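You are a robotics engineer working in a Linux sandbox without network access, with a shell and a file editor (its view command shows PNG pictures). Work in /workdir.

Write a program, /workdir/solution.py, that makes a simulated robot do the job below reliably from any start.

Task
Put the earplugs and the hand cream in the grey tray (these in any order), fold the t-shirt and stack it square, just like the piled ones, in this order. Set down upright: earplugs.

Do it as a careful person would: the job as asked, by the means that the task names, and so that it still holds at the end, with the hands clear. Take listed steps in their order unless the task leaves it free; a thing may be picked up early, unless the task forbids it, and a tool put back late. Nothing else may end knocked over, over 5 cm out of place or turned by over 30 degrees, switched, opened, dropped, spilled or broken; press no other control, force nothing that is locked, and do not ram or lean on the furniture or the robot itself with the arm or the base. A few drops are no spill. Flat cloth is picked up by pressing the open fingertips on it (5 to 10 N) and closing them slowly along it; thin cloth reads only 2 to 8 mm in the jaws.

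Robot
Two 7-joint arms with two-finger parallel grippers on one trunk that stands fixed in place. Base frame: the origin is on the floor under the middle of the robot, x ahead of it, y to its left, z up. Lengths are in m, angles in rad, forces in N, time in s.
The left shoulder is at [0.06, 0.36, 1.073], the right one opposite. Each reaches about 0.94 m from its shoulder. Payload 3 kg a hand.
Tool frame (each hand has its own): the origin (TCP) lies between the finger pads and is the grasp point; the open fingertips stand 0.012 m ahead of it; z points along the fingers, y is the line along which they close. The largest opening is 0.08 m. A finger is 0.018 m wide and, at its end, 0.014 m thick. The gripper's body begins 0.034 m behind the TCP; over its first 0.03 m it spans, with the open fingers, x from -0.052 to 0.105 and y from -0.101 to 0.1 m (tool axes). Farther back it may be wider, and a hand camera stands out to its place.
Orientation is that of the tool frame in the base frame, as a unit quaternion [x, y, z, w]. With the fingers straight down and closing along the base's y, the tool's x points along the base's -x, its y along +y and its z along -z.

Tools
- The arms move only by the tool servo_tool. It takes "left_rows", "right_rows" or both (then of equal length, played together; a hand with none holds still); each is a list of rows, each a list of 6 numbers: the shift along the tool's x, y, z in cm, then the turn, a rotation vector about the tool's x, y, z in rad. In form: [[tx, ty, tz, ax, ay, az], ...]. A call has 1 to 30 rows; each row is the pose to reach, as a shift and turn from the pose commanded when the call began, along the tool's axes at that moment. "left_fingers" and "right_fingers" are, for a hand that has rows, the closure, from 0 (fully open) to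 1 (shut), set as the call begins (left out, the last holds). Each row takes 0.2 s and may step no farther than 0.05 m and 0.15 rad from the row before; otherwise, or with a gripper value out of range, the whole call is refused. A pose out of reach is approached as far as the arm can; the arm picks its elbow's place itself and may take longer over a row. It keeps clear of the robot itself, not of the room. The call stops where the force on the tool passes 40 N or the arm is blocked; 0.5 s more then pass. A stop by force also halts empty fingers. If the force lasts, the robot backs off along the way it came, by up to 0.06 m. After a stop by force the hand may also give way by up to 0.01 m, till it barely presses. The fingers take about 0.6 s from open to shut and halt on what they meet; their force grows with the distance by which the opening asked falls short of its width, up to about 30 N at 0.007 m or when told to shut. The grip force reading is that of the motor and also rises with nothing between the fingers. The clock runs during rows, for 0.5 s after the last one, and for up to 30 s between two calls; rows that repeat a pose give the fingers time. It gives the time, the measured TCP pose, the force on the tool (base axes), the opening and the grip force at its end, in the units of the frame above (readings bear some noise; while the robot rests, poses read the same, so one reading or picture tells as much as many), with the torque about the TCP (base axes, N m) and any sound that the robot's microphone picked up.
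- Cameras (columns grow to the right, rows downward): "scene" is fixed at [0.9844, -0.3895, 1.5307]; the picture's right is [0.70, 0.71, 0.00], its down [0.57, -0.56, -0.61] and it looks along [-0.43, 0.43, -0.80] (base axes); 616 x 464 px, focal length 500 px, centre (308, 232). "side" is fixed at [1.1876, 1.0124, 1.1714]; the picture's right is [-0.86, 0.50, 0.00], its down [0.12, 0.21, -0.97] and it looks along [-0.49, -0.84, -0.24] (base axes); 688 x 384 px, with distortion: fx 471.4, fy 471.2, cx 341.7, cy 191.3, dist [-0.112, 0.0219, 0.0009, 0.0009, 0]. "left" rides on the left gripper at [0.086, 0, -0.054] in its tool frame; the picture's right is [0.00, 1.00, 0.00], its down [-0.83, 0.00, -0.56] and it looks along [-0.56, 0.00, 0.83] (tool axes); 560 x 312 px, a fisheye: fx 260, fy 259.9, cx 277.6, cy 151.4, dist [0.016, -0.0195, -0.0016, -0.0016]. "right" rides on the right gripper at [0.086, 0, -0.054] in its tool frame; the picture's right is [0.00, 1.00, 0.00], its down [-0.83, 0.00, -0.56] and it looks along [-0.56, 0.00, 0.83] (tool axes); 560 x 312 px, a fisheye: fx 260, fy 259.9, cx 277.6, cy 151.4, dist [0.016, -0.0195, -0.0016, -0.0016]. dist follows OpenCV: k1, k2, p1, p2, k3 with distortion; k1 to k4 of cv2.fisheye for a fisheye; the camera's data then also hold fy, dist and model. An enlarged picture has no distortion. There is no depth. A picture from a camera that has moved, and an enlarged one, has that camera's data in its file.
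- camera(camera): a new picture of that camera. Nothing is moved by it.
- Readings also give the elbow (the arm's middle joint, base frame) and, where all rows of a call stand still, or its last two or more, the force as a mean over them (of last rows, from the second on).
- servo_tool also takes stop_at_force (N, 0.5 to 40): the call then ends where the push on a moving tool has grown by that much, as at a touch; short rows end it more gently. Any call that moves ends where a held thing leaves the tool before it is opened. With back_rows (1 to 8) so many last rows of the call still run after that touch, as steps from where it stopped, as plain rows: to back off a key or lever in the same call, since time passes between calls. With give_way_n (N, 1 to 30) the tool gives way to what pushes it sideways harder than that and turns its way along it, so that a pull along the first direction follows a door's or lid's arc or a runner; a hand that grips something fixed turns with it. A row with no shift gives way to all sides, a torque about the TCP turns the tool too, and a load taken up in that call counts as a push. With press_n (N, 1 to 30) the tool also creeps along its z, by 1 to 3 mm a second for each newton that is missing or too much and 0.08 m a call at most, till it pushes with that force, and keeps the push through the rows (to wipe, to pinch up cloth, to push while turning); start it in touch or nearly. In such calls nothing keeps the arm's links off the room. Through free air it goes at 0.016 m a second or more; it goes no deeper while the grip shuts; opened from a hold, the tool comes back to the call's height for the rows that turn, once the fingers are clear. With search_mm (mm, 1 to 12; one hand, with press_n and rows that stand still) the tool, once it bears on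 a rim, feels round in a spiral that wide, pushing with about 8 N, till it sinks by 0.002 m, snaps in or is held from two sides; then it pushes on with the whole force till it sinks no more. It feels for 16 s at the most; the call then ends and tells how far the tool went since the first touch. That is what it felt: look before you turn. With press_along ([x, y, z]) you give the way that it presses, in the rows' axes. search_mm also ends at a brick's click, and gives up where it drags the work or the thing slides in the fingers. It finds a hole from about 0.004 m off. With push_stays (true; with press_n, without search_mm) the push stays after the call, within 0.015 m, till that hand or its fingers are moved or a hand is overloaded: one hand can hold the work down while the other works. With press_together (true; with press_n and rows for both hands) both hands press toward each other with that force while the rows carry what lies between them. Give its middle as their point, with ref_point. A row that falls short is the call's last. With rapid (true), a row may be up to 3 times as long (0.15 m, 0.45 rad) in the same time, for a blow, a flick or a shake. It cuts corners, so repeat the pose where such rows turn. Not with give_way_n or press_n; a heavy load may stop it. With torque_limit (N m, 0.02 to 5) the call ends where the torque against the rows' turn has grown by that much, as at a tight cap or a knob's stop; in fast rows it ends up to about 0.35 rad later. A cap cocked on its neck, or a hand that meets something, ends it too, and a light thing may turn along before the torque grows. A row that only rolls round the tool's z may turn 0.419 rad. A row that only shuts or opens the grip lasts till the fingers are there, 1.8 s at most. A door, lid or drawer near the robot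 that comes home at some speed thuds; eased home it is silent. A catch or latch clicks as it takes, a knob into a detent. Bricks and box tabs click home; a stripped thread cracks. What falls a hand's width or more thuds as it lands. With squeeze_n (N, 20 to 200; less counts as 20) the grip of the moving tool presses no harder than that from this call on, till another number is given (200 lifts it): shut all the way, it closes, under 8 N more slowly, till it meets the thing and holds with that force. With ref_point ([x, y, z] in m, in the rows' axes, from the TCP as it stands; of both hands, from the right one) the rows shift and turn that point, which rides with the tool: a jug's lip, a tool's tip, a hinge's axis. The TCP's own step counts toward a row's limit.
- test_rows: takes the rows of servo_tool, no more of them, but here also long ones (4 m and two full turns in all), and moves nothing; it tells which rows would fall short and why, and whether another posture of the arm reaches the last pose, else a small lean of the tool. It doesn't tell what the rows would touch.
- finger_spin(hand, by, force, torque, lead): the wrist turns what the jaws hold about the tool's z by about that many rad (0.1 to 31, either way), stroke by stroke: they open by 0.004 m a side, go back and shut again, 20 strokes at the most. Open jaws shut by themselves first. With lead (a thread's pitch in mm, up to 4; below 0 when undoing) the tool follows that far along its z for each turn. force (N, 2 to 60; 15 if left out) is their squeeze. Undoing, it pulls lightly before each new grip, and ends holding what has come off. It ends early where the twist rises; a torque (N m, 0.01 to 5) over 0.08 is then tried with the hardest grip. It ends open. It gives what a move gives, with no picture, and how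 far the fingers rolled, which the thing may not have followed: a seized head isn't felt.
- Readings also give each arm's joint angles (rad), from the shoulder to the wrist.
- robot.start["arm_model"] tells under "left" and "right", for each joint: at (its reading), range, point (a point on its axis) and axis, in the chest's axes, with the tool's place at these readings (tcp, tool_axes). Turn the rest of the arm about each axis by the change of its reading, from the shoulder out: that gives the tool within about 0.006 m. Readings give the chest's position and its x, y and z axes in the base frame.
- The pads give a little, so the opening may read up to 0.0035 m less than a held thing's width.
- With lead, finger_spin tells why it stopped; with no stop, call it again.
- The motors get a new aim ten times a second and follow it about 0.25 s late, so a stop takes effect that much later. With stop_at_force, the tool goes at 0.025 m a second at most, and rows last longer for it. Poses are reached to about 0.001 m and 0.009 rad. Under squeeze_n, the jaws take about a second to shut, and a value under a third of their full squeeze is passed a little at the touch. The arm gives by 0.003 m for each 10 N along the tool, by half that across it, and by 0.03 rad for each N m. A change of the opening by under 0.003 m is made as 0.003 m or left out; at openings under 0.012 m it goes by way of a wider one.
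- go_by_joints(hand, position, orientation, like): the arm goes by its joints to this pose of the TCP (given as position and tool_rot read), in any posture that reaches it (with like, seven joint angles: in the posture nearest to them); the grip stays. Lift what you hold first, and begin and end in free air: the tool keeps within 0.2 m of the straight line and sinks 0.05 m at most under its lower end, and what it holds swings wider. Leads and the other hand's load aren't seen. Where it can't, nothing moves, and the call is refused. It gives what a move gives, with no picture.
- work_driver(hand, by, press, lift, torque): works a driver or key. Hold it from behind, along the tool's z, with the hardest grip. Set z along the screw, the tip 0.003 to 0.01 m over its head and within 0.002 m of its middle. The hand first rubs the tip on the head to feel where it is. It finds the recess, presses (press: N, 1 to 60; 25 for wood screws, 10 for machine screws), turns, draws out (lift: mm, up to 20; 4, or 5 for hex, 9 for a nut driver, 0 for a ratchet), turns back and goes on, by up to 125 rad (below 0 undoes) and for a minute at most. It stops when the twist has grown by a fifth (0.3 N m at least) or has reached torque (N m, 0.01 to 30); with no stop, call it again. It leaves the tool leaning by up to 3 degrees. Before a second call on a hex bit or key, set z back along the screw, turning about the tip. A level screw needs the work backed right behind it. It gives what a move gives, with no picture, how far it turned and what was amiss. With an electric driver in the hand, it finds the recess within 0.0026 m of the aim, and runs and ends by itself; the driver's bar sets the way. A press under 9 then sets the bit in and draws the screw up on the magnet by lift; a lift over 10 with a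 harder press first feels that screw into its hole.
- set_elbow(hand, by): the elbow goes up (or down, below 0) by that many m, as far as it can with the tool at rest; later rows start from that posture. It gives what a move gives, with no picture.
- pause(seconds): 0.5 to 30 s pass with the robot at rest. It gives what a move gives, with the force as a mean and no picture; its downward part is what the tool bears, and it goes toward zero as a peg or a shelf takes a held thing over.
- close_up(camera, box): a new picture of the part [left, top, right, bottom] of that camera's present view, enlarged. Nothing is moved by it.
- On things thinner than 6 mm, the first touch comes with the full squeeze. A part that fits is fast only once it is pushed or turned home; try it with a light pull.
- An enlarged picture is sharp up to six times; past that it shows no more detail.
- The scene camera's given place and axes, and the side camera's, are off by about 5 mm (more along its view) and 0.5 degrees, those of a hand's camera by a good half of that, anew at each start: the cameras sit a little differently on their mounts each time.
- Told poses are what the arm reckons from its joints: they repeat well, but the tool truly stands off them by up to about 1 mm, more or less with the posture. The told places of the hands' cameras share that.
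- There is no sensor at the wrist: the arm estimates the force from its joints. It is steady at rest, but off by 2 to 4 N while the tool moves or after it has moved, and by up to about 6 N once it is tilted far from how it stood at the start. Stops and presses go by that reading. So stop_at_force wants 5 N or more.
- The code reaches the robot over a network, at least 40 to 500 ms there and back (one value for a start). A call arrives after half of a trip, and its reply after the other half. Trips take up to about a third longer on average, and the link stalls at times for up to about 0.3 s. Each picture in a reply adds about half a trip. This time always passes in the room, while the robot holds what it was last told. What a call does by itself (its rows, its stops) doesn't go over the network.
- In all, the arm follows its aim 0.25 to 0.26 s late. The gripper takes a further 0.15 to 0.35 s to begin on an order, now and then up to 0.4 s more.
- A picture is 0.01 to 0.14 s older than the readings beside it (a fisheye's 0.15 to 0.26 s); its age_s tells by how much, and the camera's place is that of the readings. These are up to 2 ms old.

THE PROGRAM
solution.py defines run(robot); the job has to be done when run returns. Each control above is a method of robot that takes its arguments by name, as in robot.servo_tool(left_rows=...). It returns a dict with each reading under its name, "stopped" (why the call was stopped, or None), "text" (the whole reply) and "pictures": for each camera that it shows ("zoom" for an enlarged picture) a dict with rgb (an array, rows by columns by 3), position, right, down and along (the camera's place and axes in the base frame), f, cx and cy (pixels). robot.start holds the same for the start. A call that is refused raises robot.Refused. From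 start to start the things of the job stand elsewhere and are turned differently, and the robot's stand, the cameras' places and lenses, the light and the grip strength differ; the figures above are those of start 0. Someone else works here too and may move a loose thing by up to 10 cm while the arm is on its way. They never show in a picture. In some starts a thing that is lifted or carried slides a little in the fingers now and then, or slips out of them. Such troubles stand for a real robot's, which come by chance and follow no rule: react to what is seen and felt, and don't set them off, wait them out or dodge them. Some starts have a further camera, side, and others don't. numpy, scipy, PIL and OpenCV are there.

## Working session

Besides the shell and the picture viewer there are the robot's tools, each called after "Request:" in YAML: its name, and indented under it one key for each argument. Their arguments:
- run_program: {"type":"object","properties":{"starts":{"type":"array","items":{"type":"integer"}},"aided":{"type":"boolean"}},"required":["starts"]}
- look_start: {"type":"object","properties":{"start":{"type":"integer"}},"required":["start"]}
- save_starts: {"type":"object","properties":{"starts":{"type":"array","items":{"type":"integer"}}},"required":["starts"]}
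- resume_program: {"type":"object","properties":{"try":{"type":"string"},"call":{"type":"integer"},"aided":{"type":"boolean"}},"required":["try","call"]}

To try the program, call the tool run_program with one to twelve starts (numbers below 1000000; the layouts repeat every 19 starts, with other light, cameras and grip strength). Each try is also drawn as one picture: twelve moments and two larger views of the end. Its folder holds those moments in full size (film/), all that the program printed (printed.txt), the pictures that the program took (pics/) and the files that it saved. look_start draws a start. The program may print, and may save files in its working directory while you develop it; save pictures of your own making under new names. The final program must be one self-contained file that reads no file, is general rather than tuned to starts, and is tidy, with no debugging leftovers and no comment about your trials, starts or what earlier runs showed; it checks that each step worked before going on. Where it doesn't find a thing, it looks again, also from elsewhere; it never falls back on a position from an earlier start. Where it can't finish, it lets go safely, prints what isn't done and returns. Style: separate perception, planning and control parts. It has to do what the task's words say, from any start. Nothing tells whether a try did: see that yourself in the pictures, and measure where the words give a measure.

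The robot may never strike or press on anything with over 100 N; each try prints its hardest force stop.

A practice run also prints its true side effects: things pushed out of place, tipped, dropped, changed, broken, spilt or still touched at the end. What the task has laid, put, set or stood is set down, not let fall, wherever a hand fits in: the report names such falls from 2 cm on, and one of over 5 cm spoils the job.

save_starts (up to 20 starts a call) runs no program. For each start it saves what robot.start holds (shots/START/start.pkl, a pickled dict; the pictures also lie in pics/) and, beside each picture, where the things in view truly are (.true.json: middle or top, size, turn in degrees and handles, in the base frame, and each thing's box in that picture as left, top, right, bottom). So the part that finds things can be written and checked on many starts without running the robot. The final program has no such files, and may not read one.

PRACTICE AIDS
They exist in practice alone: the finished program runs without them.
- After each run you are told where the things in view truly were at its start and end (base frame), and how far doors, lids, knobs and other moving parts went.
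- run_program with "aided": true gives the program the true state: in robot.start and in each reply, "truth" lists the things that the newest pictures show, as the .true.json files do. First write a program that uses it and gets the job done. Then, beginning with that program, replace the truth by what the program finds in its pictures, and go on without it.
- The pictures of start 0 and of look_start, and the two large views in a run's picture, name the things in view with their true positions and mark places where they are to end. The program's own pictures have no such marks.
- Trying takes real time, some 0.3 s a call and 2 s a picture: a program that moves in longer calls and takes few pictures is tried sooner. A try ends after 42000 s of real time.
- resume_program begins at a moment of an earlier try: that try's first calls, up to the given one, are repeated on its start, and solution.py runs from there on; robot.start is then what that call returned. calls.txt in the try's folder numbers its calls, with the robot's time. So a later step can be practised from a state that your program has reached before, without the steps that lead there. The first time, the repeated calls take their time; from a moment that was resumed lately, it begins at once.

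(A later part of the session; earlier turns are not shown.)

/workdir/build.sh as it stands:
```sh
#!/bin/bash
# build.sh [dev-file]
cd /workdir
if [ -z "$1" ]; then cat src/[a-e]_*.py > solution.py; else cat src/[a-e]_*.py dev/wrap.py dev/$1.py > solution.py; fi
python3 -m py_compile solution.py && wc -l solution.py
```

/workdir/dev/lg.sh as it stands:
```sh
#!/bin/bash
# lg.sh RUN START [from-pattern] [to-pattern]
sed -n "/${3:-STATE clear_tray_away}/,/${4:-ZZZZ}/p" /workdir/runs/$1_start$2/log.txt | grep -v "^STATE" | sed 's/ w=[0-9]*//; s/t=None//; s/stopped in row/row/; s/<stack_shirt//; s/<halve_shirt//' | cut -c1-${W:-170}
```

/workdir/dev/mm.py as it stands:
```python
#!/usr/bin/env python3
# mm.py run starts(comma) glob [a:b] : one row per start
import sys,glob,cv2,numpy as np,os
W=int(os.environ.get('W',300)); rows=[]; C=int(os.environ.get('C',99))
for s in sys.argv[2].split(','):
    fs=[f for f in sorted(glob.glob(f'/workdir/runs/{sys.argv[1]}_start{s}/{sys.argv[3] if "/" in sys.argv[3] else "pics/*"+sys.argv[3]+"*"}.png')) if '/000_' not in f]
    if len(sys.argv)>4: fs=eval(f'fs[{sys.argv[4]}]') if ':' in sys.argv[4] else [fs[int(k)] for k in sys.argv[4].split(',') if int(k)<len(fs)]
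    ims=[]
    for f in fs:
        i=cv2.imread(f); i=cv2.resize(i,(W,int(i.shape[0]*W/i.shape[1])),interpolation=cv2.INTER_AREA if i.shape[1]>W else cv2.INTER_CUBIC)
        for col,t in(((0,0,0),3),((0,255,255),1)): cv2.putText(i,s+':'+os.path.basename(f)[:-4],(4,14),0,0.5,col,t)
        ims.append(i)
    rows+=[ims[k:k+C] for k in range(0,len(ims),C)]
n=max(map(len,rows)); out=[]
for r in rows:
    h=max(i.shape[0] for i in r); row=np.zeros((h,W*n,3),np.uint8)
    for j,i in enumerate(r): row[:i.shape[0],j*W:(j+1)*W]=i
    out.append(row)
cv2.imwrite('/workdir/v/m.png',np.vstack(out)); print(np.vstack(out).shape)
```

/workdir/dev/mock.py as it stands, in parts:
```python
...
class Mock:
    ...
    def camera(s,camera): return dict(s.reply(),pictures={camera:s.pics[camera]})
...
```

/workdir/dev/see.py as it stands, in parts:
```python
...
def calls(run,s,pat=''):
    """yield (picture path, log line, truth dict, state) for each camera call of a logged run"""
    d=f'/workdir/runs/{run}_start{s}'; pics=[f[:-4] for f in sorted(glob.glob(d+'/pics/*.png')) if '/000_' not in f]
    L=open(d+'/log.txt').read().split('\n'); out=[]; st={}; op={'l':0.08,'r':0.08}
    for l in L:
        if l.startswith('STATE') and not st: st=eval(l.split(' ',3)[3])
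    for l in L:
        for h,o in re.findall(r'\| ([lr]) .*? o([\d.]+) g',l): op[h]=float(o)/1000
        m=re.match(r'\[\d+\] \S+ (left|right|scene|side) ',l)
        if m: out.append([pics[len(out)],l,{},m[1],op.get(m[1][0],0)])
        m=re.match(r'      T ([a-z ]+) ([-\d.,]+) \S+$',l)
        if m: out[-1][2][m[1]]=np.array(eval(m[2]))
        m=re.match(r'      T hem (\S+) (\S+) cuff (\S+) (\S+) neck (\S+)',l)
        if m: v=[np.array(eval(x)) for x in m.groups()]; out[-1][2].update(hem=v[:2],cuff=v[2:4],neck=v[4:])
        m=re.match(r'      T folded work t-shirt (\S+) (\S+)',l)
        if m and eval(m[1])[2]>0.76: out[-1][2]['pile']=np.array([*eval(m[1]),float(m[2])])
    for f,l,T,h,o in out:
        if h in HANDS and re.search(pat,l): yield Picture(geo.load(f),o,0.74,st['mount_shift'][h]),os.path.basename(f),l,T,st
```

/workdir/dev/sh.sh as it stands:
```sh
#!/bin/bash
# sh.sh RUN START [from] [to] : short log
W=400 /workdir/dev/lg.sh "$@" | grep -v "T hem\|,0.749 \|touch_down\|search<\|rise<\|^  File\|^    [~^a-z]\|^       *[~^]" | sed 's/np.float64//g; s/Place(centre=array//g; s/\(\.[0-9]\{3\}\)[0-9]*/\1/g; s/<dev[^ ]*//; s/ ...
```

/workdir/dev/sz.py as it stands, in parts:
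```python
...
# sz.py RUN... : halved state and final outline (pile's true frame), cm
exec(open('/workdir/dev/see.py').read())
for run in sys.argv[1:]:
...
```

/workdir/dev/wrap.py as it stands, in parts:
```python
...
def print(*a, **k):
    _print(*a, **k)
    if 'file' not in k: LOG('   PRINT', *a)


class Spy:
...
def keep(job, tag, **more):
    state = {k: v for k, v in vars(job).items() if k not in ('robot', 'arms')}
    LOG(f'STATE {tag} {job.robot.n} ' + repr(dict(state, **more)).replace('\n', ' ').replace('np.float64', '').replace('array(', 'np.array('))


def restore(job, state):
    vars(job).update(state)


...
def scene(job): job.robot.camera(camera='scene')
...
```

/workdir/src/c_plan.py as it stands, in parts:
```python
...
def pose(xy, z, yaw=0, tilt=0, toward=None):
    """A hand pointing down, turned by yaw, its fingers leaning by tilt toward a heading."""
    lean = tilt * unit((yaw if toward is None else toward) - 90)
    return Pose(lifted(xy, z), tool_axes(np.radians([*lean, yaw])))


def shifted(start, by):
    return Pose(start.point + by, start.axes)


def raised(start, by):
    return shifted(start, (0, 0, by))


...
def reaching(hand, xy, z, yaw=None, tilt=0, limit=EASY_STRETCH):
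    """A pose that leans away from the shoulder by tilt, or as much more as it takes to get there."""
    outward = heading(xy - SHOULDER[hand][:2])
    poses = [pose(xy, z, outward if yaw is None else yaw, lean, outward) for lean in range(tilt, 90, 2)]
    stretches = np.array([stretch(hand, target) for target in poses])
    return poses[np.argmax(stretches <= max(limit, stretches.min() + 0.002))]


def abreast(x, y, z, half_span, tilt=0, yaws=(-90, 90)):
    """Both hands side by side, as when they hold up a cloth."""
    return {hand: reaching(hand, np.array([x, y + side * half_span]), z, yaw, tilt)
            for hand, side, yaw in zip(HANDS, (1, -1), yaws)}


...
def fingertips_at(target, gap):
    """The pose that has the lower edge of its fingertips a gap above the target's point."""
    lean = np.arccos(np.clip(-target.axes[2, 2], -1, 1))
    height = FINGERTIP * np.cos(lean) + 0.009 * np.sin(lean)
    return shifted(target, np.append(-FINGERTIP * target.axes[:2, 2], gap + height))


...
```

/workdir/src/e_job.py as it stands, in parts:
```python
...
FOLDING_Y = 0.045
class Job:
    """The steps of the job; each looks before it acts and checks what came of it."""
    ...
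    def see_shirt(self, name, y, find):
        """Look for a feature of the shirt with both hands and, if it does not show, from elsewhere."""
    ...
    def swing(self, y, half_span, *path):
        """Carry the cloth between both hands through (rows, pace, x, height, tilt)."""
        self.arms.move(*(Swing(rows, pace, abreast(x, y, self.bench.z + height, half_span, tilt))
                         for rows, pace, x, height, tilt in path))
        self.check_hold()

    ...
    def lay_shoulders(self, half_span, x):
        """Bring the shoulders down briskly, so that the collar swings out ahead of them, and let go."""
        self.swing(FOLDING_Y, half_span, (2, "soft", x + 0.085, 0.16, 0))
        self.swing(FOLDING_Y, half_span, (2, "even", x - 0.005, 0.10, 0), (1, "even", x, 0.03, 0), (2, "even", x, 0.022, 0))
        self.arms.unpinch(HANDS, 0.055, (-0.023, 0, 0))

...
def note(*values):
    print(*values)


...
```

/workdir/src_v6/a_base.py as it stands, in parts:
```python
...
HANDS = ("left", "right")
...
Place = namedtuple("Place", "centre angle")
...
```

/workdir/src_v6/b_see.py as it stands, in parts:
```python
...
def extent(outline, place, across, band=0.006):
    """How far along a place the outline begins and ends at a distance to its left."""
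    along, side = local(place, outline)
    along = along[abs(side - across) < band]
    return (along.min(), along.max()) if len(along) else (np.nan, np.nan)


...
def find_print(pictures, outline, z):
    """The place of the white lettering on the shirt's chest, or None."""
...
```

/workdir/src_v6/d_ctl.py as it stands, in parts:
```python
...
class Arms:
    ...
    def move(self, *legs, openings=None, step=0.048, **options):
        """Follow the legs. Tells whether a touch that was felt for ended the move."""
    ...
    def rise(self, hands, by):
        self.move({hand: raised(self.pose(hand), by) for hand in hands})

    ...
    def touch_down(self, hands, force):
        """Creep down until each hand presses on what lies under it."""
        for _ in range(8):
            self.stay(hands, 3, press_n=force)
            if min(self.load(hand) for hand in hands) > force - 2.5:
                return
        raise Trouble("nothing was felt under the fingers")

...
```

```bash
cd /workdir && dev/sh.sh 052 153 96 110; grep "STATE turn_over" runs/052_start153/log.txt | cut -c1-40
```

```text
      T folded work t-shirt 0.847,-0.580,0.769 -92.0
[3] survey right 
      T folded work t-shirt 0.847,-0.580,0.769 -92.0
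      T folded work t-shirt 0.847,-0.580,0.769 -92.0
[6] survey left 
      T folded work t-shirt 0.847,-0.580,0.769 -92.0
[7] survey 10 t=9.4 | l 0.572,0.564,0.839 F1,1,-1 o20.3 g0
[8] survey 2 t=13.0 | l 0.571,0.565,0.764 F-0,-0,-0 o20.3 g0
[9] survey 21 t=15.9 | l 0.572,0.565,0.753 F-1,0,-0 o20.3 g0 STOP row 11 (left hand): the force on the tool changed by as much as was asked; the 
   # fits [(1.0), (0.92), (0.93), (0.97), (0.97)]
   # jar hand cream [0.    0.821 0.14 ] 0.647
   # jar earplugs [0.    0.693 0.13 ] 0.867
[16] see_jars<fill_tray 12 t=27.1 | l 0.821,0.115,0.990 F2,-2,-2 o79.6 g0
[17] see_jars<fill_tray left 
   # fits [(1.0), (0.78), (0.8), (0.8), (0.8)]
   # jar hand cream [0.    0.825 0.146] 0.762
[18] pick<put_in_tray<fill_tray 3 t=28.8 | l 0.824,0.146,0.884 F-0,-0,-1 o79.6 g0
[19] pick<put_in_tray<fill_tray left 
   # jar hand cream [0.    0.826 0.144 1.5  ] 0.703
[20] pick<put_in_tray<fill_tray 2 t=30.2 | l 0.826,0.144,0.818 F0,-1,0 o79.6 g0
[21] pick<put_in_tray<fill_tray left 
   # jar hand cream [ 0.     0.824  0.145 -6.   ] 0.698
[22] pick<put_in_tray<fill_tray 1 t=31.5 | l 0.824,0.145,0.796 F-0,0,-0 o79.6 g0
[23] lower<pick<put_in_tray 7 t=33.6 | l 0.824,0.145,0.764 F2,-1,0 o79.6 g0
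[24] set_fingers<pick<put_in_tray 1 t=35.3 | l 0.824,0.145,0.764 F2,-1,0 o51.7 g21
[25] put_in_tray<fill_tray 11 t=38.1 | l 0.727,0.292,0.802 F0,0,-1 o51.7 g21
[26] lower<put_in_tray<fill_tray 8 t=40.6 | l 0.728,0.293,0.767 F-1,-2,-0 o51.7 g21 STOP row 8 (left hand): the force on the tool changed by as much as was asked; the c
[27] set_fingers<release<put_in_tray 1 t=41.9 | l 0.728,0.293,0.767 F-2,-2,0 o63.8 g0
[28] release<put_in_tray<fill_tray 3 t=43.3 | l 0.727,0.293,0.867 F-0,-2,-2 o63.8 g0
   # fits [(1.0), (0.94), (0.94), (0.94), (0.97)]
   # jar hand cream [0.    0.726 0.289] 0.720
   # jar earplugs [0.    0.692 0.132] 0.857
[31] pick<put_in_tray<fill_tray 6 t=49.4 | l 0.692,0.132,0.897 F1,0,0 o79.6 g0
[32] pick<put_in_tray<fill_tray left 
   # jar earplugs [0.    0.696 0.134 1.5  ] 0.885
[33] pick<put_in_tray<fill_tray 2 t=50.7 | l 0.696,0.134,0.834 F-0,-2,-1 o79.6 g0
[34] pick<put_in_tray<fill_tray left 
   # jar earplugs [ 0.     0.695  0.133 57.   ] 0.879
[35] pick<put_in_tray<fill_tray 1 t=51.9 | l 0.694,0.134,0.813 F2,1,0 o79.6 g0
[36] lower<pick<put_in_tray 7 t=53.9 | l 0.695,0.134,0.778 F-0,-1,-0 o79.6 g0
[37] set_fingers<pick<put_in_tray 1 t=55.8 | l 0.695,0.134,0.778 F-0,-1,-0 o44.9 g21
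[38] put_in_tray<fill_tray 11 t=58.6 | l 0.785,0.273,0.822 F-1,-1,1 o44.9 g21
[39] lower<put_in_tray<fill_tray 9 t=61.4 | l 0.786,0.273,0.782 F1,0,-0 o44.9 g21 STOP row 9 (left hand): the force on the tool changed by as much as was asked; the c
[40] set_fingers<release<put_in_tray 1 t=62.6 | l 0.786,0.272,0.782 F0,-0,-0 o56.9 g0
[41] release<put_in_tray<fill_tray 3 t=63.9 | l 0.785,0.273,0.881 F1,-1,-0 o56.9 g0
   # fits [(1.0), (0.93), (0.93), (0.93), (0.96)]
   # jar hand cream [0.    0.727 0.29 ] 0.740
   # jar earplugs [0.    0.788 0.271] 0.842
   # fits [(1.0), (0.93), (0.93), (0.93), (0.96)]
   # jar hand cream [0.    0.728 0.29 ] 0.744
   # jar earplugs [0.    0.788 0.271] 0.817
[46] slide_tray<clear_tray_away 8 t=70.2 | l 0.703,0.355,0.802 F-0,-1,-1 o27.6 g0
[47] lower<slide_tray<clear_tray_away 8 t=72.6 | l 0.702,0.355,0.762 F-1,-0,-0 o27.6 g0
[48] set_fingers<slide_tray<clear_tray_away 1 t=73.8 | l 0.702,0.355,0.762 F-1,0,-0 o2.9 g21
[49] slide_tray<clear_tray_away 30 t=80.5 | l 0.695,0.414,0.762 F-1,-2,-1 o2.9 g21
[50] slide_tray<clear_tray_away 30 t=87.1 | l 0.688,0.472,0.762 F-0,-0,-1 o2.9 g21
[51] slide_tray<clear_tray_away 22 t=92.2 | l 0.682,0.515,0.762 F-1,-2,0 o2.9 g21
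[52] set_fingers<release<slide_tray 1 t=93.4 | l 0.682,0.515,0.762 F-0,-2,0 o24.9 g0
[53] release<slide_tray<clear_tray_away 3 t=95.4 | l 0.682,0.515,0.862 F1,-0,-0 o24.9 g0
   # fits [(1.0), (0.93), (0.93), (0.93), (0.95)]
   # jar hand cream [0.    0.728 0.459] 0.76
   # jar earplugs [0.    0.79  0.462] 0.797
   # fits [(1.0), (0.94), (0.94), (0.94), (0.95)]
   # jar hand cream [0.    0.729 0.458] 0.761
   # jar earplugs [0.    0.79  0.462] 0.804
[62] spread<insist 6 t=105.5 | l 0.551,0.197,0.951 F0,-0,-1 o40.0 g0
[63] pinch<pinch<spread 7 t=107.5 | r 0.669,-0.228,0.761 F-2,-0,0 o40.0 g0
[75] see_shirt<turn_over<insist 9 t=139.7 | l 0.560,0.161,1.101 F-0,-0,0 o80.0 g0 | r 0.562,-0.180,1.101 F0,0,-0 o79.6 g0
[76] see_shirt<turn_over<insist left 
[77] see_shirt<turn_over<insist right 
   # hem edge ([ 0.679, -0.041]), (3.655)) 0.457
[78] pinch<pinch<take_edge 15 t=144.6 | l 0.693,0.175,0.756 F-0,-1,2 o40.0 g0 | r 0.720,-0.254,0.757 F-1,-1,0 o39.6 g0
[80] set_fingers<pinch<pinch 1 t=151.4 | l 0.694,0.175,0.756 F-1,-0,9 o4.6 g5 | r 0.721,-0.253,0.755 F-1,-2,7 o4.6 g6
[81] swing<turn_over<insist 14 t=154.9 | l 0.582,0.205,1.457 F2,-3,-1 o4.0 g4 | r 0.583,-0.229,1.458 F-1,-1,-2 o4.3 g5
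[82] swing<turn_over<insist 30 t=161.6 | l 0.862,0.205,0.812 F1,-2,0 o3.6 g4 | r 0.863,-0.227,0.812 F-1,0,1 o4.2 g6
[83] swing<turn_over<insist 1 t=162.5 | l 0.862,0.206,0.802 F-0,-1,-2 o3.6 g4 | r 0.863,-0.227,0.803 F-2,-1,-0 o4.2 g5
[84] set_fingers<release<turn_over 1 t=164.4 | l 0.862,0.206,0.801 F-0,-2,-1 o50.3 g0 | r 0.863,-0.227,0.802 F-2,0,1 o49.6 g0
[85] release<turn_over<insist 2 t=165.6 | l 0.862,0.206,0.882 F0,-2,-1 o50.3 g0 | r 0.863,-0.228,0.882 F-2,-0,1 o49.6 g0
[86] see_shirt<fold_in_half<insist 12 t=168.6 | l 0.560,0.159,1.101 F1,-1,-3 o80.0 g0 | r 0.560,-0.178,1.101 F0,-2,0 o79.6 g0
[87] unwind<see_shirt<fold_in_half 0 t=169.7 | go_by_joints l 0.561,0.159,1.101
[88] unwind<see_shirt<fold_in_half 0 t=171.3 | go_by_joints r 0.561,-0.179,1.101
[89] see_shirt<fold_in_half<insist left 
[90] see_shirt<fold_in_half<insist right 
   # collar ([0.592, 0.003]), (1.234))
[91] pinch<pinch<take_edge 15 t=176.2 | l 0.675,0.187,0.759 F-0,-1,-0 o40.0 g0 | r 0.680,-0.174,0.757 F1,-1,-0 o39.8 g0
[93] set_fingers<pinch<pinch 1 t=178.7 | l 0.676,0.186,0.755 F0,-2,9 o4.0 g21 | r 0.682,-0.173,0.755 F-0,-0,10 o2.9 g20
[94] set_fingers<release<pinch 1 t=180.5 | r 0.682,-0.173,0.755 F-1,0,2 o39.4 g0
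[95] release<pinch<take_edge 1 t=181.5 | r 0.681,-0.174,0.789 F-0,-1,0 o39.8 g0
[96] pinch<pinch<take_edge 4 t=183.0 | r 0.686,-0.166,0.757 F-2,-1,1 o39.8 g0
[98] set_fingers<pinch<pinch 1 t=186.4 | r 0.688,-0.165,0.755 F1,-2,10 o3.9 g21
[99] swing<lay_lower_half<fold_in_half 14 t=189.9 | l 0.584,0.223,1.436 F1,-3,-1 o4.0 g21 | r 0.582,-0.132,1.437 F-0,-1,-2 o3.4 g21
[100] swing<lay_lower_half<fold_in_half 22 t=194.9 | l 0.870,0.223,1.136 F1,-0,-0 o3.9 g21 | r 0.870,-0.133,1.135 F-1,-1,-2 o3.3 g21
[101] swing<lay_lower_half<fold_in_half 11 t=197.8 | l 0.700,0.224,0.901 F-0,-2,0 o3.7 g21 | r 0.700,-0.134,0.900 F-1,-1,1 o3.2 g21
[102] lay_lower_half<fold_in_half<insist left 
[103] lay_lower_half<fold_in_half<insist right 
   # hem 0.598 inset 0.084 height 0.394
[104] swing<lay_shoulders<fold_in_half 2 t=199.2 | l 0.716,0.223,0.901 F-1,-0,-1 o3.7 g21 | r 0.717,-0.134,0.900 F-0,-1,-0 o3.2 g21
[105] swing<lay_shoulders<fold_in_half 5 t=201.6 | l 0.631,0.224,0.763 F2,-2,1 o3.9 g21 | r 0.631,-0.133,0.765 F-1,1,2 o3.2 g21
[107] unpinch<lay_shoulders<fold_in_half 2 t=204.4 | l 0.608,0.224,0.759 F1,0,1 o55.4 g0 | r 0.608,-0.133,0.761 F-1,-2,0 o55.2 g0
[109] see_shirt<see_half 12 t=209.2 | l 0.559,0.215,1.101 F2,-0,0 o80.0 g0 | r 0.559,-0.125,1.101 F-1,0,-0 o80.0 g0
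[110] see_shirt<see_half left 
   # half ([0.563, 0.045]), 0) ([0.714, 0.034]), -1.005) -4.015 [(0.316), (0.341)]
      T folded work t-shirt 0.847,-0.580,0.769 -92.0
[114] drag<fetch_pile 9 t=215.0 | r 0.756,-0.629,0.798 F-0,-1,-0 o19.6 g0
[117] drag<fetch_pile 26 t=223.3 | r 0.564,-0.389,0.788 F1,-4,4 o19.2 g0
      T folded work t-shirt 0.661,-0.443,0.769 -151.0
[122] take_crease<fold_onto_pile 15 t=232.2 | l 0.863,0.162,0.841 F-0,0,0 o80.0 g0 | r 0.625,-0.063,0.881 F-1,-1,2 o80.0 g0
[123] pinch<pinch<take_crease 4 t=233.6 | l 0.861,0.161,0.763 F2,-1,1 o49.9 g0
[125] set_fingers<pinch<pinch 1 t=238.0 | l 0.865,0.161,0.759 F3,-2,9 o8.4 g14
[126] take_crease<fold_onto_pile 4 t=239.6 | l 0.858,0.161,0.787 F0,-2,-0 o7.6 g13
[127] gets_to<take_crease<fold_onto_pile 6 t=241.5 | r 0.652,0.166,0.816 F-1,-1,-0 o80.0 g0
[128] gets_to<take_crease<fold_onto_pile 4 t=242.9 | r 0.647,0.174,0.818 F-2,-2,-0 o80.0 g0
[129] pinch<pinch<take_crease 4 t=244.4 | r 0.644,0.178,0.763 F1,-1,2 o49.9 g0
[132] set_fingers<pinch<pinch 1 t=252.6 | r 0.647,0.179,0.760 F-1,-1,9 o6.3 g5
[133] fold_onto_pile 22 t=257.8 | l 0.632,-0.009,1.381 F-0,-2,-2 o6.6 g11 | r 0.608,-0.231,1.376 F-0,0,-1 o3.4 g21
[134] fold_onto_pile 13 t=261.0 | l 0.482,-0.363,1.337 F2,-5,-1 o5.3 g21 | r 0.588,-0.558,1.337 F-2,0,-0 o3.3 g21
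[135] fold_onto_pile 12 t=265.0 | l 0.715,-0.240,1.053 F2,-5,-0 o5.3 g20 | r 0.816,-0.437,1.042 F-2,-0,0 o3.3 g21
[136] fold_onto_pile 12 t=268.1 | l 0.475,-0.364,0.818 F2,-2,-0 o5.3 g21 | r 0.593,-0.554,0.817 F-1,-0,-1 o3.2 g21
[137] set_fingers<release<fold_onto_pile 1 t=269.3 | l 0.474,-0.364,0.818 F2,-1,-1 o40.4 g0 | r 0.593,-0.554,0.817 F-0,-2,-1 o40.2 g0
[138] release<fold_onto_pile 2 t=271.1 | l 0.458,-0.354,0.897 F1,-1,-2 o40.4 g0 | r 0.576,-0.543,0.897 F-2,-1,2 o40.2 g0
[139] fold_onto_pile 9 t=273.6 | l 0.501,0.200,1.102 F-1,-1,-0 o80.0 g0 | r 0.520,-0.431,1.151 F-1,-0,-1 o80.0 g0
[140] pat_crease 9 t=276.2 | r 0.688,-0.286,0.854 F-2,-2,-1 o60.0 g0
[141] pat_crease 2 t=279.0 | r 0.688,-0.285,0.812 F-1,-1,4 o59.8 g0 STOP row 2 (right hand): the force on the tool changed by as much as was asked; the 
[143] pat_crease 4 t=281.7 | r 0.752,-0.411,0.855 F-1,-2,-1 o60.0 g0
[144] pat_crease 2 t=284.4 | r 0.751,-0.410,0.803 F0,-0,1 o60.0 g0
      T folded work t-shirt 0.661,-0.443,0.769 -151.0
   # square 0.038 ((-0.007), (-0.004)) 4.531
   PRINT Not done: the t-shirt is on the pile, but it does not lie square.
      T folded work t-shirt 0.661,-0.443,0.769 -151.0
   # fits [(1.0), (0.94), (0.94), (0.94), (0.96)]
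   # jar hand cream [0.    0.728 0.459] 0.756
   # jar earplugs [0.    0.79  0.462] 0.805
[150] slide_tray<return_tray 8 t=294.0 | l 0.681,0.510,0.801 F-1,-1,-0 o28.2 g0
[151] lower<slide_tray<return_tray 8 t=296.2 | l 0.681,0.510,0.763 F0,-1,0 o28.2 g0
[152] set_fingers<slide_tray<return_tray 1 t=297.3 | l 0.680,0.510,0.763 F1,-0,-0 o2.9 g20
[153] slide_tray<return_tray 30 t=303.9 | l 0.688,0.451,0.762 F0,0,-2 o2.9 g21
[154] slide_tray<return_tray 30 t=310.6 | l 0.697,0.393,0.762 F-0,1,-2 o2.9 g21
[155] slide_tray<return_tray 19 t=315.1 | l 0.702,0.355,0.762 F-0,-1,0 o2.9 g21
[156] set_fingers<release<slide_tray 1 t=316.4 | l 0.702,0.355,0.763 F-1,-0,-1 o24.9 g0
[157] release<slide_tray<return_tray 3 t=317.8 | l 0.702,0.356,0.863 F-0,-2,-1 o24.9 g0
      T folded work t-shirt 0.661,-0.443,0.769 -151.0
   # fits [(1.0), (0.93), (0.93), (0.93), (0.96)]
   # jar hand cream [0.    0.725 0.285] 0.737
   # jar earplugs [0.    0.784 0.265] 0.809
      T folded work t-shirt 0.661,-0.443,0.769 -151.0
   # fits [(1.0), (0.93), (0.93), (0.93), (0.96)]
   # jar hand cream [0.    0.725 0.285] 0.741
   # jar earplugs [0.    0.784 0.265] 0.809
      T folded work t-shirt 0.661,-0.443,0.769 -151.0
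   # push ([ 0.645, -0.432]), (-62.526)) ([ 0.515, -0.302]), (-62.526)) ([ 0.644, -0.639]), (-3.209)) ([ 0.824, -0.584]), (-3.209)) home ([ 0.824, -0.583]), (-2.698))
[164] push<return_pile 12 t=327.2 | r 0.494,-0.265,0.760 F-0,-1,0 o80.0 g0
[165] push<return_pile 21 t=345.1 | r 0.642,-0.639,0.760 F-2,-1,2 o80.0 g0
[166] push<return_pile 4 t=346.5 | r 0.608,-0.636,0.864 F-1,-2,1 o80.0 g0
      T folded work t-shirt 0.845,-0.523,0.769 -88.0
   # push ([ 0.817, -0.527]), (2.709)) ([ 0.821, -0.38 ]), (-87.290)) ([ 0.836, -0.436]), (-90.648)) ([ 0.823, -0.583]), (-0.648)) home ([ 0.824, -0.583]), (-2.698))
[170] push<return_pile 15 t=354.9 | r 0.820,-0.339,0.758 F-2,-0,-0 o80.0 g0
[171] push<return_pile 8 t=359.4 | r 0.836,-0.436,0.759 F-1,-0,-0 o80.0 g0
[172] push<return_pile 4 t=361.0 | r 0.836,-0.400,0.864 F-1,-1,1 o80.0 g0
      T folded work t-shirt 0.852,-0.585,0.769 -91.0
   # push ([ 0.823, -0.589]), (0.371)) ([ 0.647, -0.588]), (0.371)) ([ 0.648, -0.588]), (0.365)) ([ 0.824, -0.589]), (0.365)) home ([ 0.824, -0.583]), (-2.698))
STATE turn_over 85 {'bench': Bench(z=(0.
```

```bash
cd /workdir && cat > dev/mk.py <<'E'
#!/usr/bin/env python3
# mk.py RUN START TAG devfile : build a resume program with the job's state as logged at TAG
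import sys,os
run,s,tag,f=sys.argv[1:5]
l=[l for l in open(f'/workdir/runs/{run}_start{s}/log.txt') if l.startswith(f'STATE {tag} ')][0]
print(l[:30])
open('/workdir/dev/r_tmp.py','w').write('STATE = '+l.split(' ',3)[3]+'\nARG = '+(sys.argv[5] if len(sys.argv)>5 else 'None')+'\n'+open(f'/workdir/dev/{f}.py').read())
os.system('/workdir/build.sh r_tmp')
E
cat > dev/r_flap.py <<'E'
BR = [(2, "even", -0.005, 0.10)]
PATHS = {
 'cur': BR + [(1, "even", 0, 0.03), (2, "even", 0, 0.022)],
 'back4': BR + [(1, "even", 0, 0.04), (2, "even", 0.04, 0.024), (1, "even", 0.04, 0.024), (3, "even", 0, 0.022)],
 'back6': BR + [(1, "even", 0, 0.04), (3, "even", 0.06, 0.024), (1, "even", 0.06, 0.024), (3, "even", 0, 0.022)],
 'back8': BR + [(1, "even", 0, 0.05), (3, "even", 0.08, 0.03), (1, "even", 0.085, 0.022), (4, "even", 0, 0.022)],
 'slow8': [(5, "soft", 0.0, 0.08), (4, "even", 0.08, 0.03), (1, "even", 0.09, 0.022), (4, "even", 0, 0.022)],
}
def dev(robot):
    job = Job(Spy(robot)); restore(job, STATE); half_span, x = ARG
    for k, path in PATHS.items():
        job.swing(FOLDING_Y, half_span, (3, "soft", x + 0.085, 0.16, 0))
        job.swing(FOLDING_Y, half_span, *[(r, p, x + dx, h, 0) for r, p, dx, h in path])
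        t = [t for t in job.robot.camera(camera='left')['truth'] if 'neck' in t]
        job.robot.camera(camera='right')
        if t: note('FLAP', k, round(x, 3), round(100 * (x - t[0]['neck'][0]), 1), t[0]['neck'][2], t[0]['top_z'], [c[0] for c in t[0]['corners']], [c[0] for c in t[0]['own_corners'][:2]])
        job.swing(FOLDING_Y, half_span, (4, "even", x + 0.1, 0.18, 0), (3, "soft", 0.85, 0.25, 20))
E
python3 dev/mk.py 052 153 turn_over r_flap "(0.178,0.66)"
```

```text
1451 solution.py
STATE turn_over 85 {'bench': B
```

Request:
resume_program:
  try: "052_start153"
  call: 103
  aided: true

```text
start 153: the program ran to its end; ended at 231 s after 25 calls; force stops 0; side effects: work tee is still touched; picture: runs/053_start153/film.png
truly, at the start (base frame, m): earplugs middle [0.695, 0.133, 0.763], turned 73.0 degrees; grey tray top [0.749, 0.291, 0.744], turned -111.0 degrees; hand cream middle [0.826, 0.143, 0.755], turned -92.0 degrees; work t-shirt middle [0.79, -0.191, 0.757], its own corners (two of the hem, then the upper outer ends) [[0.758, -0.338, 0.742], [0.78, -0.332, 0.741], [0.596, -0.131, 0.741], [0.687, -0.224, 0.746]], the middle of its top edge [0.854, 0.062, 0.746], 32% lying open; grey tray middle [0.749, 0.291, 0.752], turned -111.0 degrees
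truly, at the end (base frame, m): earplugs middle [0.789, 0.463, 0.767], turned 87.0 degrees; hand cream middle [0.728, 0.459, 0.759], turned -107.0 degrees; work t-shirt middle [0.767, 0.025, 0.815], its own corners (two of the hem, then the upper outer ends) [[0.532, -0.233, 0.695], [0.534, 0.215, 0.673], [0.828, 0.255, 0.838], [0.814, -0.123, 0.837]], the middle of its top edge [0.829, 0.047, 0.909], 48% lying open; grey tray middle [0.748, 0.467, 0.752], turned -90.0 degrees
```

```bash
cd /workdir; grep FLAP runs/053_start153/log.txt | cut -c1-200; head -3 runs/053_start153/log.txt | cut -c1-250;  W=400 C=4 python3 dev/mm.py 053 153 "pics/*" 2>&1 | tail -1; ls runs/053_start153/pics | head -8
```

```text
   # FLAP cur 0.66 3.7 0.746 0.777 [0.901, 0.892, 0.589, 0.611] [0.611, 0.588]
   # FLAP back4 0.66 4.2 0.746 0.777 [0.893, 0.885, 0.577, 0.596] [0.596, 0.578]
   # FLAP back6 0.66 3.1 0.747 0.777 [0.892, 0.895, 0.582, 0.594] [0.594, 0.582]
   # FLAP back8 0.66 5.3 0.746 0.784 [0.848, 0.843, 0.53, 0.549] [0.549, 0.531]
   # FLAP slow8 0.66 5.6 0.749 0.787 [0.8, 0.767, 0.528, 0.522] [0.534, 0.532]
[1] swing<dev<<module> 3 t=199.4 w=28850 | l 0.745,0.223,0.900 F-2,1,-2 o3.7 g21 q-0.2,0.7,0.4,1.6,-0.3,1.0,-1.2 | r 0.744,-0.133,0.901 F-1,1,0 o3.2 g21 q0.2,0.7,0.2,1.5,-0.2,1.0,-1.2
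[2] swing<dev<<module> 5 t=201.8 w=28875 | l 0.660,0.223,0.763 F-0,-0,2 o3.7 g21 q-0.1,0.7,0.4,1.9,-0.5,0.6,-1.1 | r 0.660,-0.132,0.765 F-1,0,2 o3.2 g21 q0.2,0.8,0.2,1.8,-0.2,0.6,-1.1
[3] dev<<module><_run_code left t=None w=28877
(666, 1600, 3)
130_right.json
130_right.png
133_left.json
133_left.png
134_right.json
134_right.png
138_left.json
138_left.png
```

View /workdir/v/m.png

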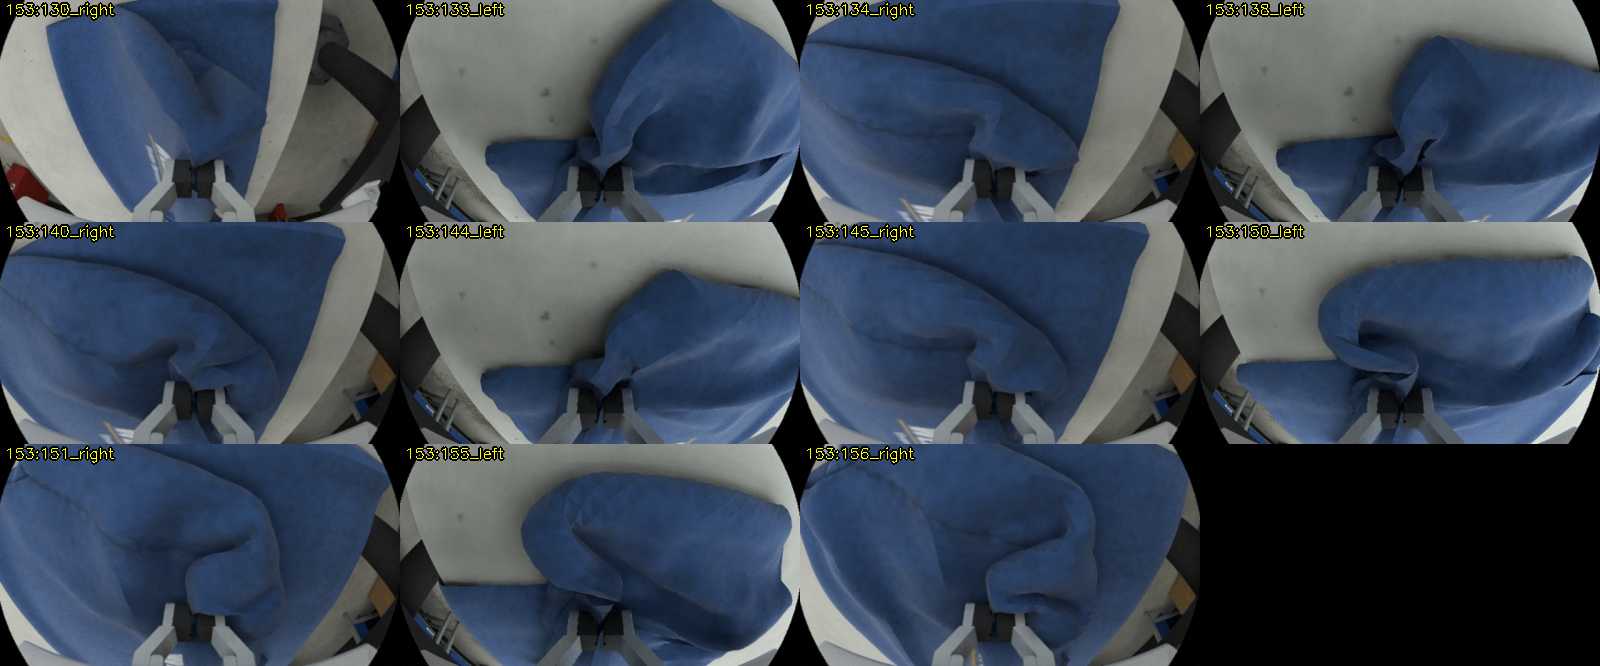

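```bash
cd /workdir && cat > dev/r_wipe.py <<'E'
def state(job):
    def find(outline, pictures): return find_print(pictures, outline, job.bench.z + 0.01)
    def see_half(): return job.see_shirt("print", FOLDING_Y, find)
    logo, o = see_half()
    tips = [min(o[abs(o[:, 1] - logo.centre[1] - k * 0.08) < 0.03], key=lambda p: p[0]) for k in (1, -1)]
    note('TIPS', logo, tips, [logo.centre[0] - t[0] for t in tips], [extent(o, Place(logo.centre, 0), a)[1] for a in (0.13, -0.13)])
    return logo, tips
def dev(robot):
    job = Job(Spy(robot)); restore(job, STATE); half_span, x = ARG; arms = job.arms; z = job.bench.z
    keep(job, 'x')
    job.lay_shoulders(half_span, x)
    logo, tips = state(job)
    for hand, tip in zip(HANDS, tips):
        pull = 0.197 - (logo.centre[0] - tip[0])
        p = fingertips_at(pose(tip + [0.014, 0], z, 0), 0.004)
        arms.move(*({hand: raised(p, g)} for g in (0.06, 0.016, 0.005, 0)), openings={hand: 0.004})
        arms.touch_down([hand], 5)
        arms.move({hand: shifted(arms.pose(hand), (-pull, 0, 0))}, step=0.01, press_n=5)
        arms.rise([hand], 0.08)
        arms.move({hand: reaching(hand, np.array([0.56, FOLDING_Y + (0.25 if hand == 'left' else -0.17)]), z + 0.36, 0)})
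    state(job)
E
python3 dev/mk.py 052 153 turn_over r_wipe "(0.178,0.66)"
```

```text
1455 solution.py
STATE turn_over 85 {'bench': B
```

Request:
resume_program:
  try: "052_start153"
  call: 103
  aided: true

```text
start 153: the program ran to its end; ended at 228 s after 21 calls; force stops 0; side effects: none; picture: runs/054_start153/film.png
truly, at the start (base frame, m): earplugs middle [0.695, 0.133, 0.763], turned 73.0 degrees; grey tray top [0.749, 0.291, 0.744], turned -111.0 degrees; hand cream middle [0.826, 0.143, 0.755], turned -92.0 degrees; work t-shirt middle [0.79, -0.191, 0.757], its own corners (two of the hem, then the upper outer ends) [[0.758, -0.338, 0.742], [0.78, -0.332, 0.741], [0.596, -0.131, 0.741], [0.687, -0.224, 0.746]], the middle of its top edge [0.854, 0.062, 0.746], 32% lying open; grey tray middle [0.749, 0.291, 0.752], turned -111.0 degrees
truly, at the end (base frame, m): earplugs middle [0.789, 0.463, 0.767], turned 87.0 degrees; grey tray top [0.748, 0.467, 0.744], turned -90.0 degrees; hand cream middle [0.728, 0.459, 0.759], turned -107.0 degrees; work t-shirt middle [0.664, 0.031, 0.748], its own corners (two of the hem, then the upper outer ends) [[0.531, -0.223, 0.74], [0.523, 0.227, 0.722], [0.656, 0.266, 0.741], [0.625, -0.147, 0.752]], the middle of its top edge [0.535, 0.046, 0.747], 44% lying open
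```

```bash
cd /workdir && sed 's/ q[-0-9.,]*//g; s/np.float64//g; s/\(\.[0-9]\{3\}\)[0-9]*/\1/g' runs/054_start153/log.txt | grep -v "STATE\|folded" | cut -c1-170; rm runs/054_start153/pics/130_*; X=0.48,0.96 Y=-0.28,0.36 R=0.001 C=2 G=0.9 python3 dev/views.py 054 153 see_half
```

```text
[1] swing<lay_shoulders<dev 2 t=199.2 w=29360 | l 0.746,0.223,0.901 F-2,0,-1 o3.7 g21 | r 0.744,-0.133,0.902 F0,-1,-0 o3.2 g21
[2] swing<lay_shoulders<dev 5 t=200.8 w=29380 | l 0.659,0.223,0.763 F1,-1,1 o3.7 g21 | r 0.660,-0.132,0.763 F-1,2,3 o3.3 g21
[3] touch_down<unpinch<lay_shoulders 3 t=202.1 w=29395 | l 0.660,0.223,0.761 F0,0,5 o3.9 g21 | r 0.661,-0.132,0.762 F1,-0,4 o3.2 g21
[4] unpinch<lay_shoulders<dev 2 t=203.7 w=29413 | l 0.637,0.223,0.760 F0,-2,3 o55.2 g0 | r 0.636,-0.133,0.761 F-1,0,2 o55.0 g0
[5] rise<unpinch<lay_shoulders 2 t=204.9 w=29424 | l 0.636,0.223,0.839 F1,-1,-2 o55.4 g0 | r 0.637,-0.132,0.840 F-1,2,-1 o55.2 g0
[6] see_shirt<see_half<state 12 t=208.0 w=29427 | l 0.560,0.215,1.101 F2,-1,-2 o80.0 g0 | r 0.561,-0.124,1.100 F1,-1,-1 o80.0 g0
[7] see_shirt<see_half<state left t=None w=29428
      T hem 0.606,-0.225,0.742 0.588,0.222,0.742 cuff 0.724,0.267,0.741 0.701,-0.153,0.752 neck 0.619,0.045,0.746 top 0.78 C 0.893,-0.222 0.889,0.258 0.587,0.235 0.606,-0
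[8] see_shirt<see_half<state right t=None w=29428
      T hem 0.606,-0.225,0.742 0.588,0.222,0.742 cuff 0.724,0.267,0.741 0.701,-0.153,0.752 neck 0.619,0.045,0.746 top 0.78 C 0.893,-0.222 0.889,0.258 0.587,0.235 0.606,-0
   # TIPS Place(centre=array([0.734, 0.031]), angle=-2.353) [array([0.584, 0.114]), array([ 0.594, -0.02 ])] [(0.150), (0.140)] [(0.163), (0.163)]
[9] dev<<module><_run_code 10 t=211.1 w=29435 | l 0.598,0.112,0.759 F-2,-0,2 o3.3 g0
[10] touch_down<dev<<module> 3 t=212.3 w=29446 | l 0.598,0.112,0.758 F-3,0,5 o3.3 g0
[11] dev<<module><_run_code 5 t=213.9 w=29460 | l 0.553,0.112,0.758 F4,1,4 o3.3 g0
[12] rise<dev<<module> 2 t=215.0 w=29468 | l 0.552,0.113,0.835 F1,-1,-2 o3.4 g0
[13] dev<<module><_run_code 7 t=217.0 w=29471 | l 0.561,0.295,1.102 F-1,-2,-2 o3.4 g0
[14] dev<<module><_run_code 10 t=219.7 w=29481 | r 0.609,-0.020,0.759 F-1,-2,5 o3.7 g0
[15] touch_down<dev<<module> 3 t=220.9 w=29495 | r 0.609,-0.020,0.759 F-0,-2,6 o3.7 g0
[16] dev<<module><_run_code 6 t=222.7 w=29517 | r 0.553,-0.020,0.759 F1,1,4 o3.6 g0
[17] rise<dev<<module> 2 t=223.8 w=29527 | r 0.552,-0.020,0.836 F-0,-1,-1 o3.6 g0
[18] dev<<module><_run_code 6 t=225.6 w=29532 | r 0.560,-0.126,1.102 F-1,-1,-1 o3.6 g0
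[19] see_shirt<see_half<state 2 t=227.4 w=29533 | l 0.560,0.215,1.101 F-1,0,-2 o80.0 g0 | r 0.559,-0.124,1.101 F-1,0,-1 o79.8 g0
[20] see_shirt<see_half<state left t=None w=29534
      T hem 0.531,-0.223,0.740 0.523,0.227,0.722 cuff 0.656,0.266,0.741 0.625,-0.147,0.752 neck 0.535,0.046,0.747 top 0.775 C 0.820,-0.212 0.819,0.250 0.520,0.240 0.531,-
[21] see_shirt<see_half<state right t=None w=29534
      T hem 0.531,-0.223,0.740 0.523,0.227,0.722 cuff 0.656,0.266,0.741 0.625,-0.147,0.752 neck 0.535,0.046,0.747 top 0.775 C 0.820,-0.212 0.819,0.250 0.520,0.240 0.531,-
   # TIPS Place(centre=array([0.659, 0.034]), angle=-3.224) [array([0.498, 0.128]), array([ 0.512, -0.018])] [(0.160), (0.146)] [(0.167), (0.165)]rm: cannot remove 'runs/054_start153/pics/130_*': No such file or directory
```

View /workdir/v/o.png

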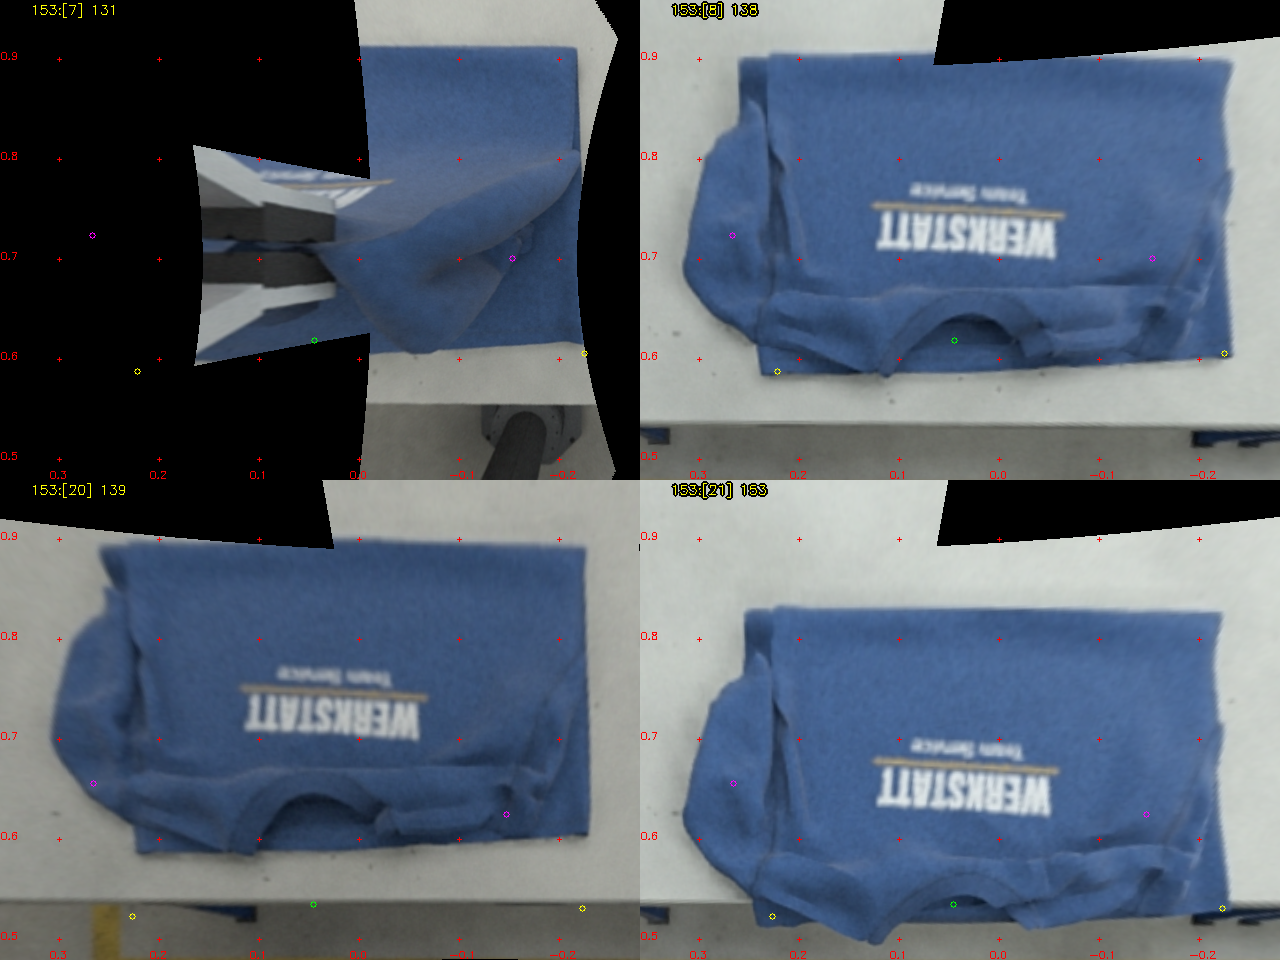

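```bash
cd /workdir && python3 - <<'E'
s=open('dev/r_wipe.py').read()
s=s[:s.index('def dev')]+'''def dev(robot):
    job = Job(Spy(robot)); restore(job, STATE); half_span, x = ARG; arms = job.arms; z = job.bench.z
    keep(job, 'x')
    job.lay_shoulders(half_span, x)
    on = {h: fingertips_at(p, 0.008) for h, p in abreast(0.83, FOLDING_Y, z, 0.16, 10).items()}
    arms.move(*({h: raised(p, g) for h, p in on.items()} for g in (0.06, 0.016, 0.005, 0)), openings={h: 0.02 for h in HANDS})
    arms.touch_down(HANDS, 6)
    arms.move({h: shifted(arms.pose(h), (-0.16, 0, 0)) for h in HANDS}, step=0.02, press_n=6)
    job.robot.camera(camera='scene')
    arms.move({h: shifted(arms.pose(h), (0.155, 0, 0)) for h in HANDS}, step=0.02, press_n=6)
    arms.rise(HANDS, 0.08)
    state(job)
'''
open('dev/r_hang.py','w').write(s)
s=open('dev/see.py').read()
s=s.replace("    for l in L:\n        if l.startswith('STATE') and not st","    if not glob.glob(d+'/pics/000_*'): pics=pics[len(pics)-sum(bool(re.match(r'\\[\\d+\\] \\S+ (left|right|scene|side) ',l)) for l in L):]\n    for l in L:\n        if l.startswith('STATE') and not st")
open('dev/see.py','w').write(s)
E
python3 dev/mk.py 052 153 turn_over r_hang "(0.178,0.67)"
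```

```text
1453 solution.py
STATE turn_over 85 {'bench': B
```

Request:
resume_program:
  try: "052_start153"
  call: 103
  aided: true

```text
start 153: the program ran to its end; ended at 219 s after 15 calls; force stops 0; side effects: none; picture: runs/055_start153/film.png
truly, at the start (base frame, m): earplugs middle [0.695, 0.133, 0.763], turned 73.0 degrees; grey tray top [0.749, 0.291, 0.744], turned -111.0 degrees; hand cream middle [0.826, 0.143, 0.755], turned -92.0 degrees; work t-shirt middle [0.79, -0.191, 0.757], its own corners (two of the hem, then the upper outer ends) [[0.758, -0.338, 0.742], [0.78, -0.332, 0.741], [0.596, -0.131, 0.741], [0.687, -0.224, 0.746]], the middle of its top edge [0.854, 0.062, 0.746], 32% lying open; grey tray middle [0.749, 0.291, 0.752], turned -111.0 degrees
truly, at the end (base frame, m): earplugs middle [0.789, 0.463, 0.767], turned 87.0 degrees; grey tray top [0.748, 0.467, 0.744], turned -90.0 degrees; hand cream middle [0.728, 0.459, 0.759], turned -107.0 degrees; work t-shirt middle [0.702, 0.042, 0.747], its own corners (two of the hem, then the upper outer ends) [[0.534, -0.199, 0.741], [0.579, 0.254, 0.742], [0.703, 0.291, 0.741], [0.64, -0.135, 0.752]], the middle of its top edge [0.529, 0.081, 0.718], 50% lying open
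```

```bash
cd /workdir && cat > dev/rl.sh <<'E'
#!/bin/bash
# rl.sh RUN START regex : matching log lines, short
sed 's/ q[-0-9.,]*//g; s/np.float64//g; s/\(\.[0-9]\{3\}\)[0-9]*/\1/g; s/ w=[0-9]*//; s/Place(centre=array//g; s/array//g; s/<dev[^ ]*//' /workdir/runs/$1_start$2/log.txt | grep -v "STATE\|folded" | grep -E "$3" | uniq | cut -c1-${WW:-180}
E
chmod +x dev/rl.sh; dev/rl.sh 055 153 "dev<|T hem|TIPS"; X=0.48,0.96 Y=-0.28,0.36 R=0.001 C=1 G=0.9 python3 dev/views.py 055 153 see_half; python3 - <<'E'
import cv2,glob,numpy as np
a=cv2.imread('/workdir/v/o.png'); b=cv2.imread(sorted(glob.glob('/workdir/runs/055_start153/pics/*scene.png'))[-1]); b=cv2.resize(b,(int(b.shape[1]*a.shape[0]/b.shape[0]),a.shape[0])); cv2.imwrite('/workdir/v/o.png',np.hstack([b,a]))
E
```

```text
[7] dev<<module><_run_code 7 t=208.5 | l 0.828,0.205,0.763 F2,1,-0 o20.3 g0 | r 0.828,-0.117,0.763 F-1,-3,2 o19.9 g0
[9] dev<<module><_run_code 9 t=212.3 | l 0.673,0.204,0.761 F3,-1,13 o19.1 g0 | r 0.673,-0.115,0.761 F4,-0,17 o18.4 g0
[10] dev<<module><_run_code scene t=None
      T hem 0.530,-0.219,0.663 0.551,0.221,0.649 cuff 0.577,0.268,0.741 0.549,-0.149,0.753 neck 0.525,0.045,0.604 top 0.767 C 0.740,-0.221 0.737,0.256 0.537,0.312 0.517,-0.218
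[11] dev<<module><_run_code 8 t=214.7 | l 0.823,0.205,0.764 F1,1,0 o19.6 g0 | r 0.822,-0.116,0.762 F0,-0,3 o19.9 g0
      T hem 0.534,-0.199,0.741 0.579,0.254,0.742 cuff 0.703,0.291,0.741 0.640,-0.135,0.752 neck 0.529,0.081,0.718 top 0.766 C 0.888,0.243 0.651,0.331 0.534,-0.199 0.828,-0.229
   # TIPS ([0.701, 0.043]), angle=-8.972) [([0.518, 0.152]), ([ 0.512, -0.008])] [(0.182), (0.188)] [(0.185), (0.149)]
```

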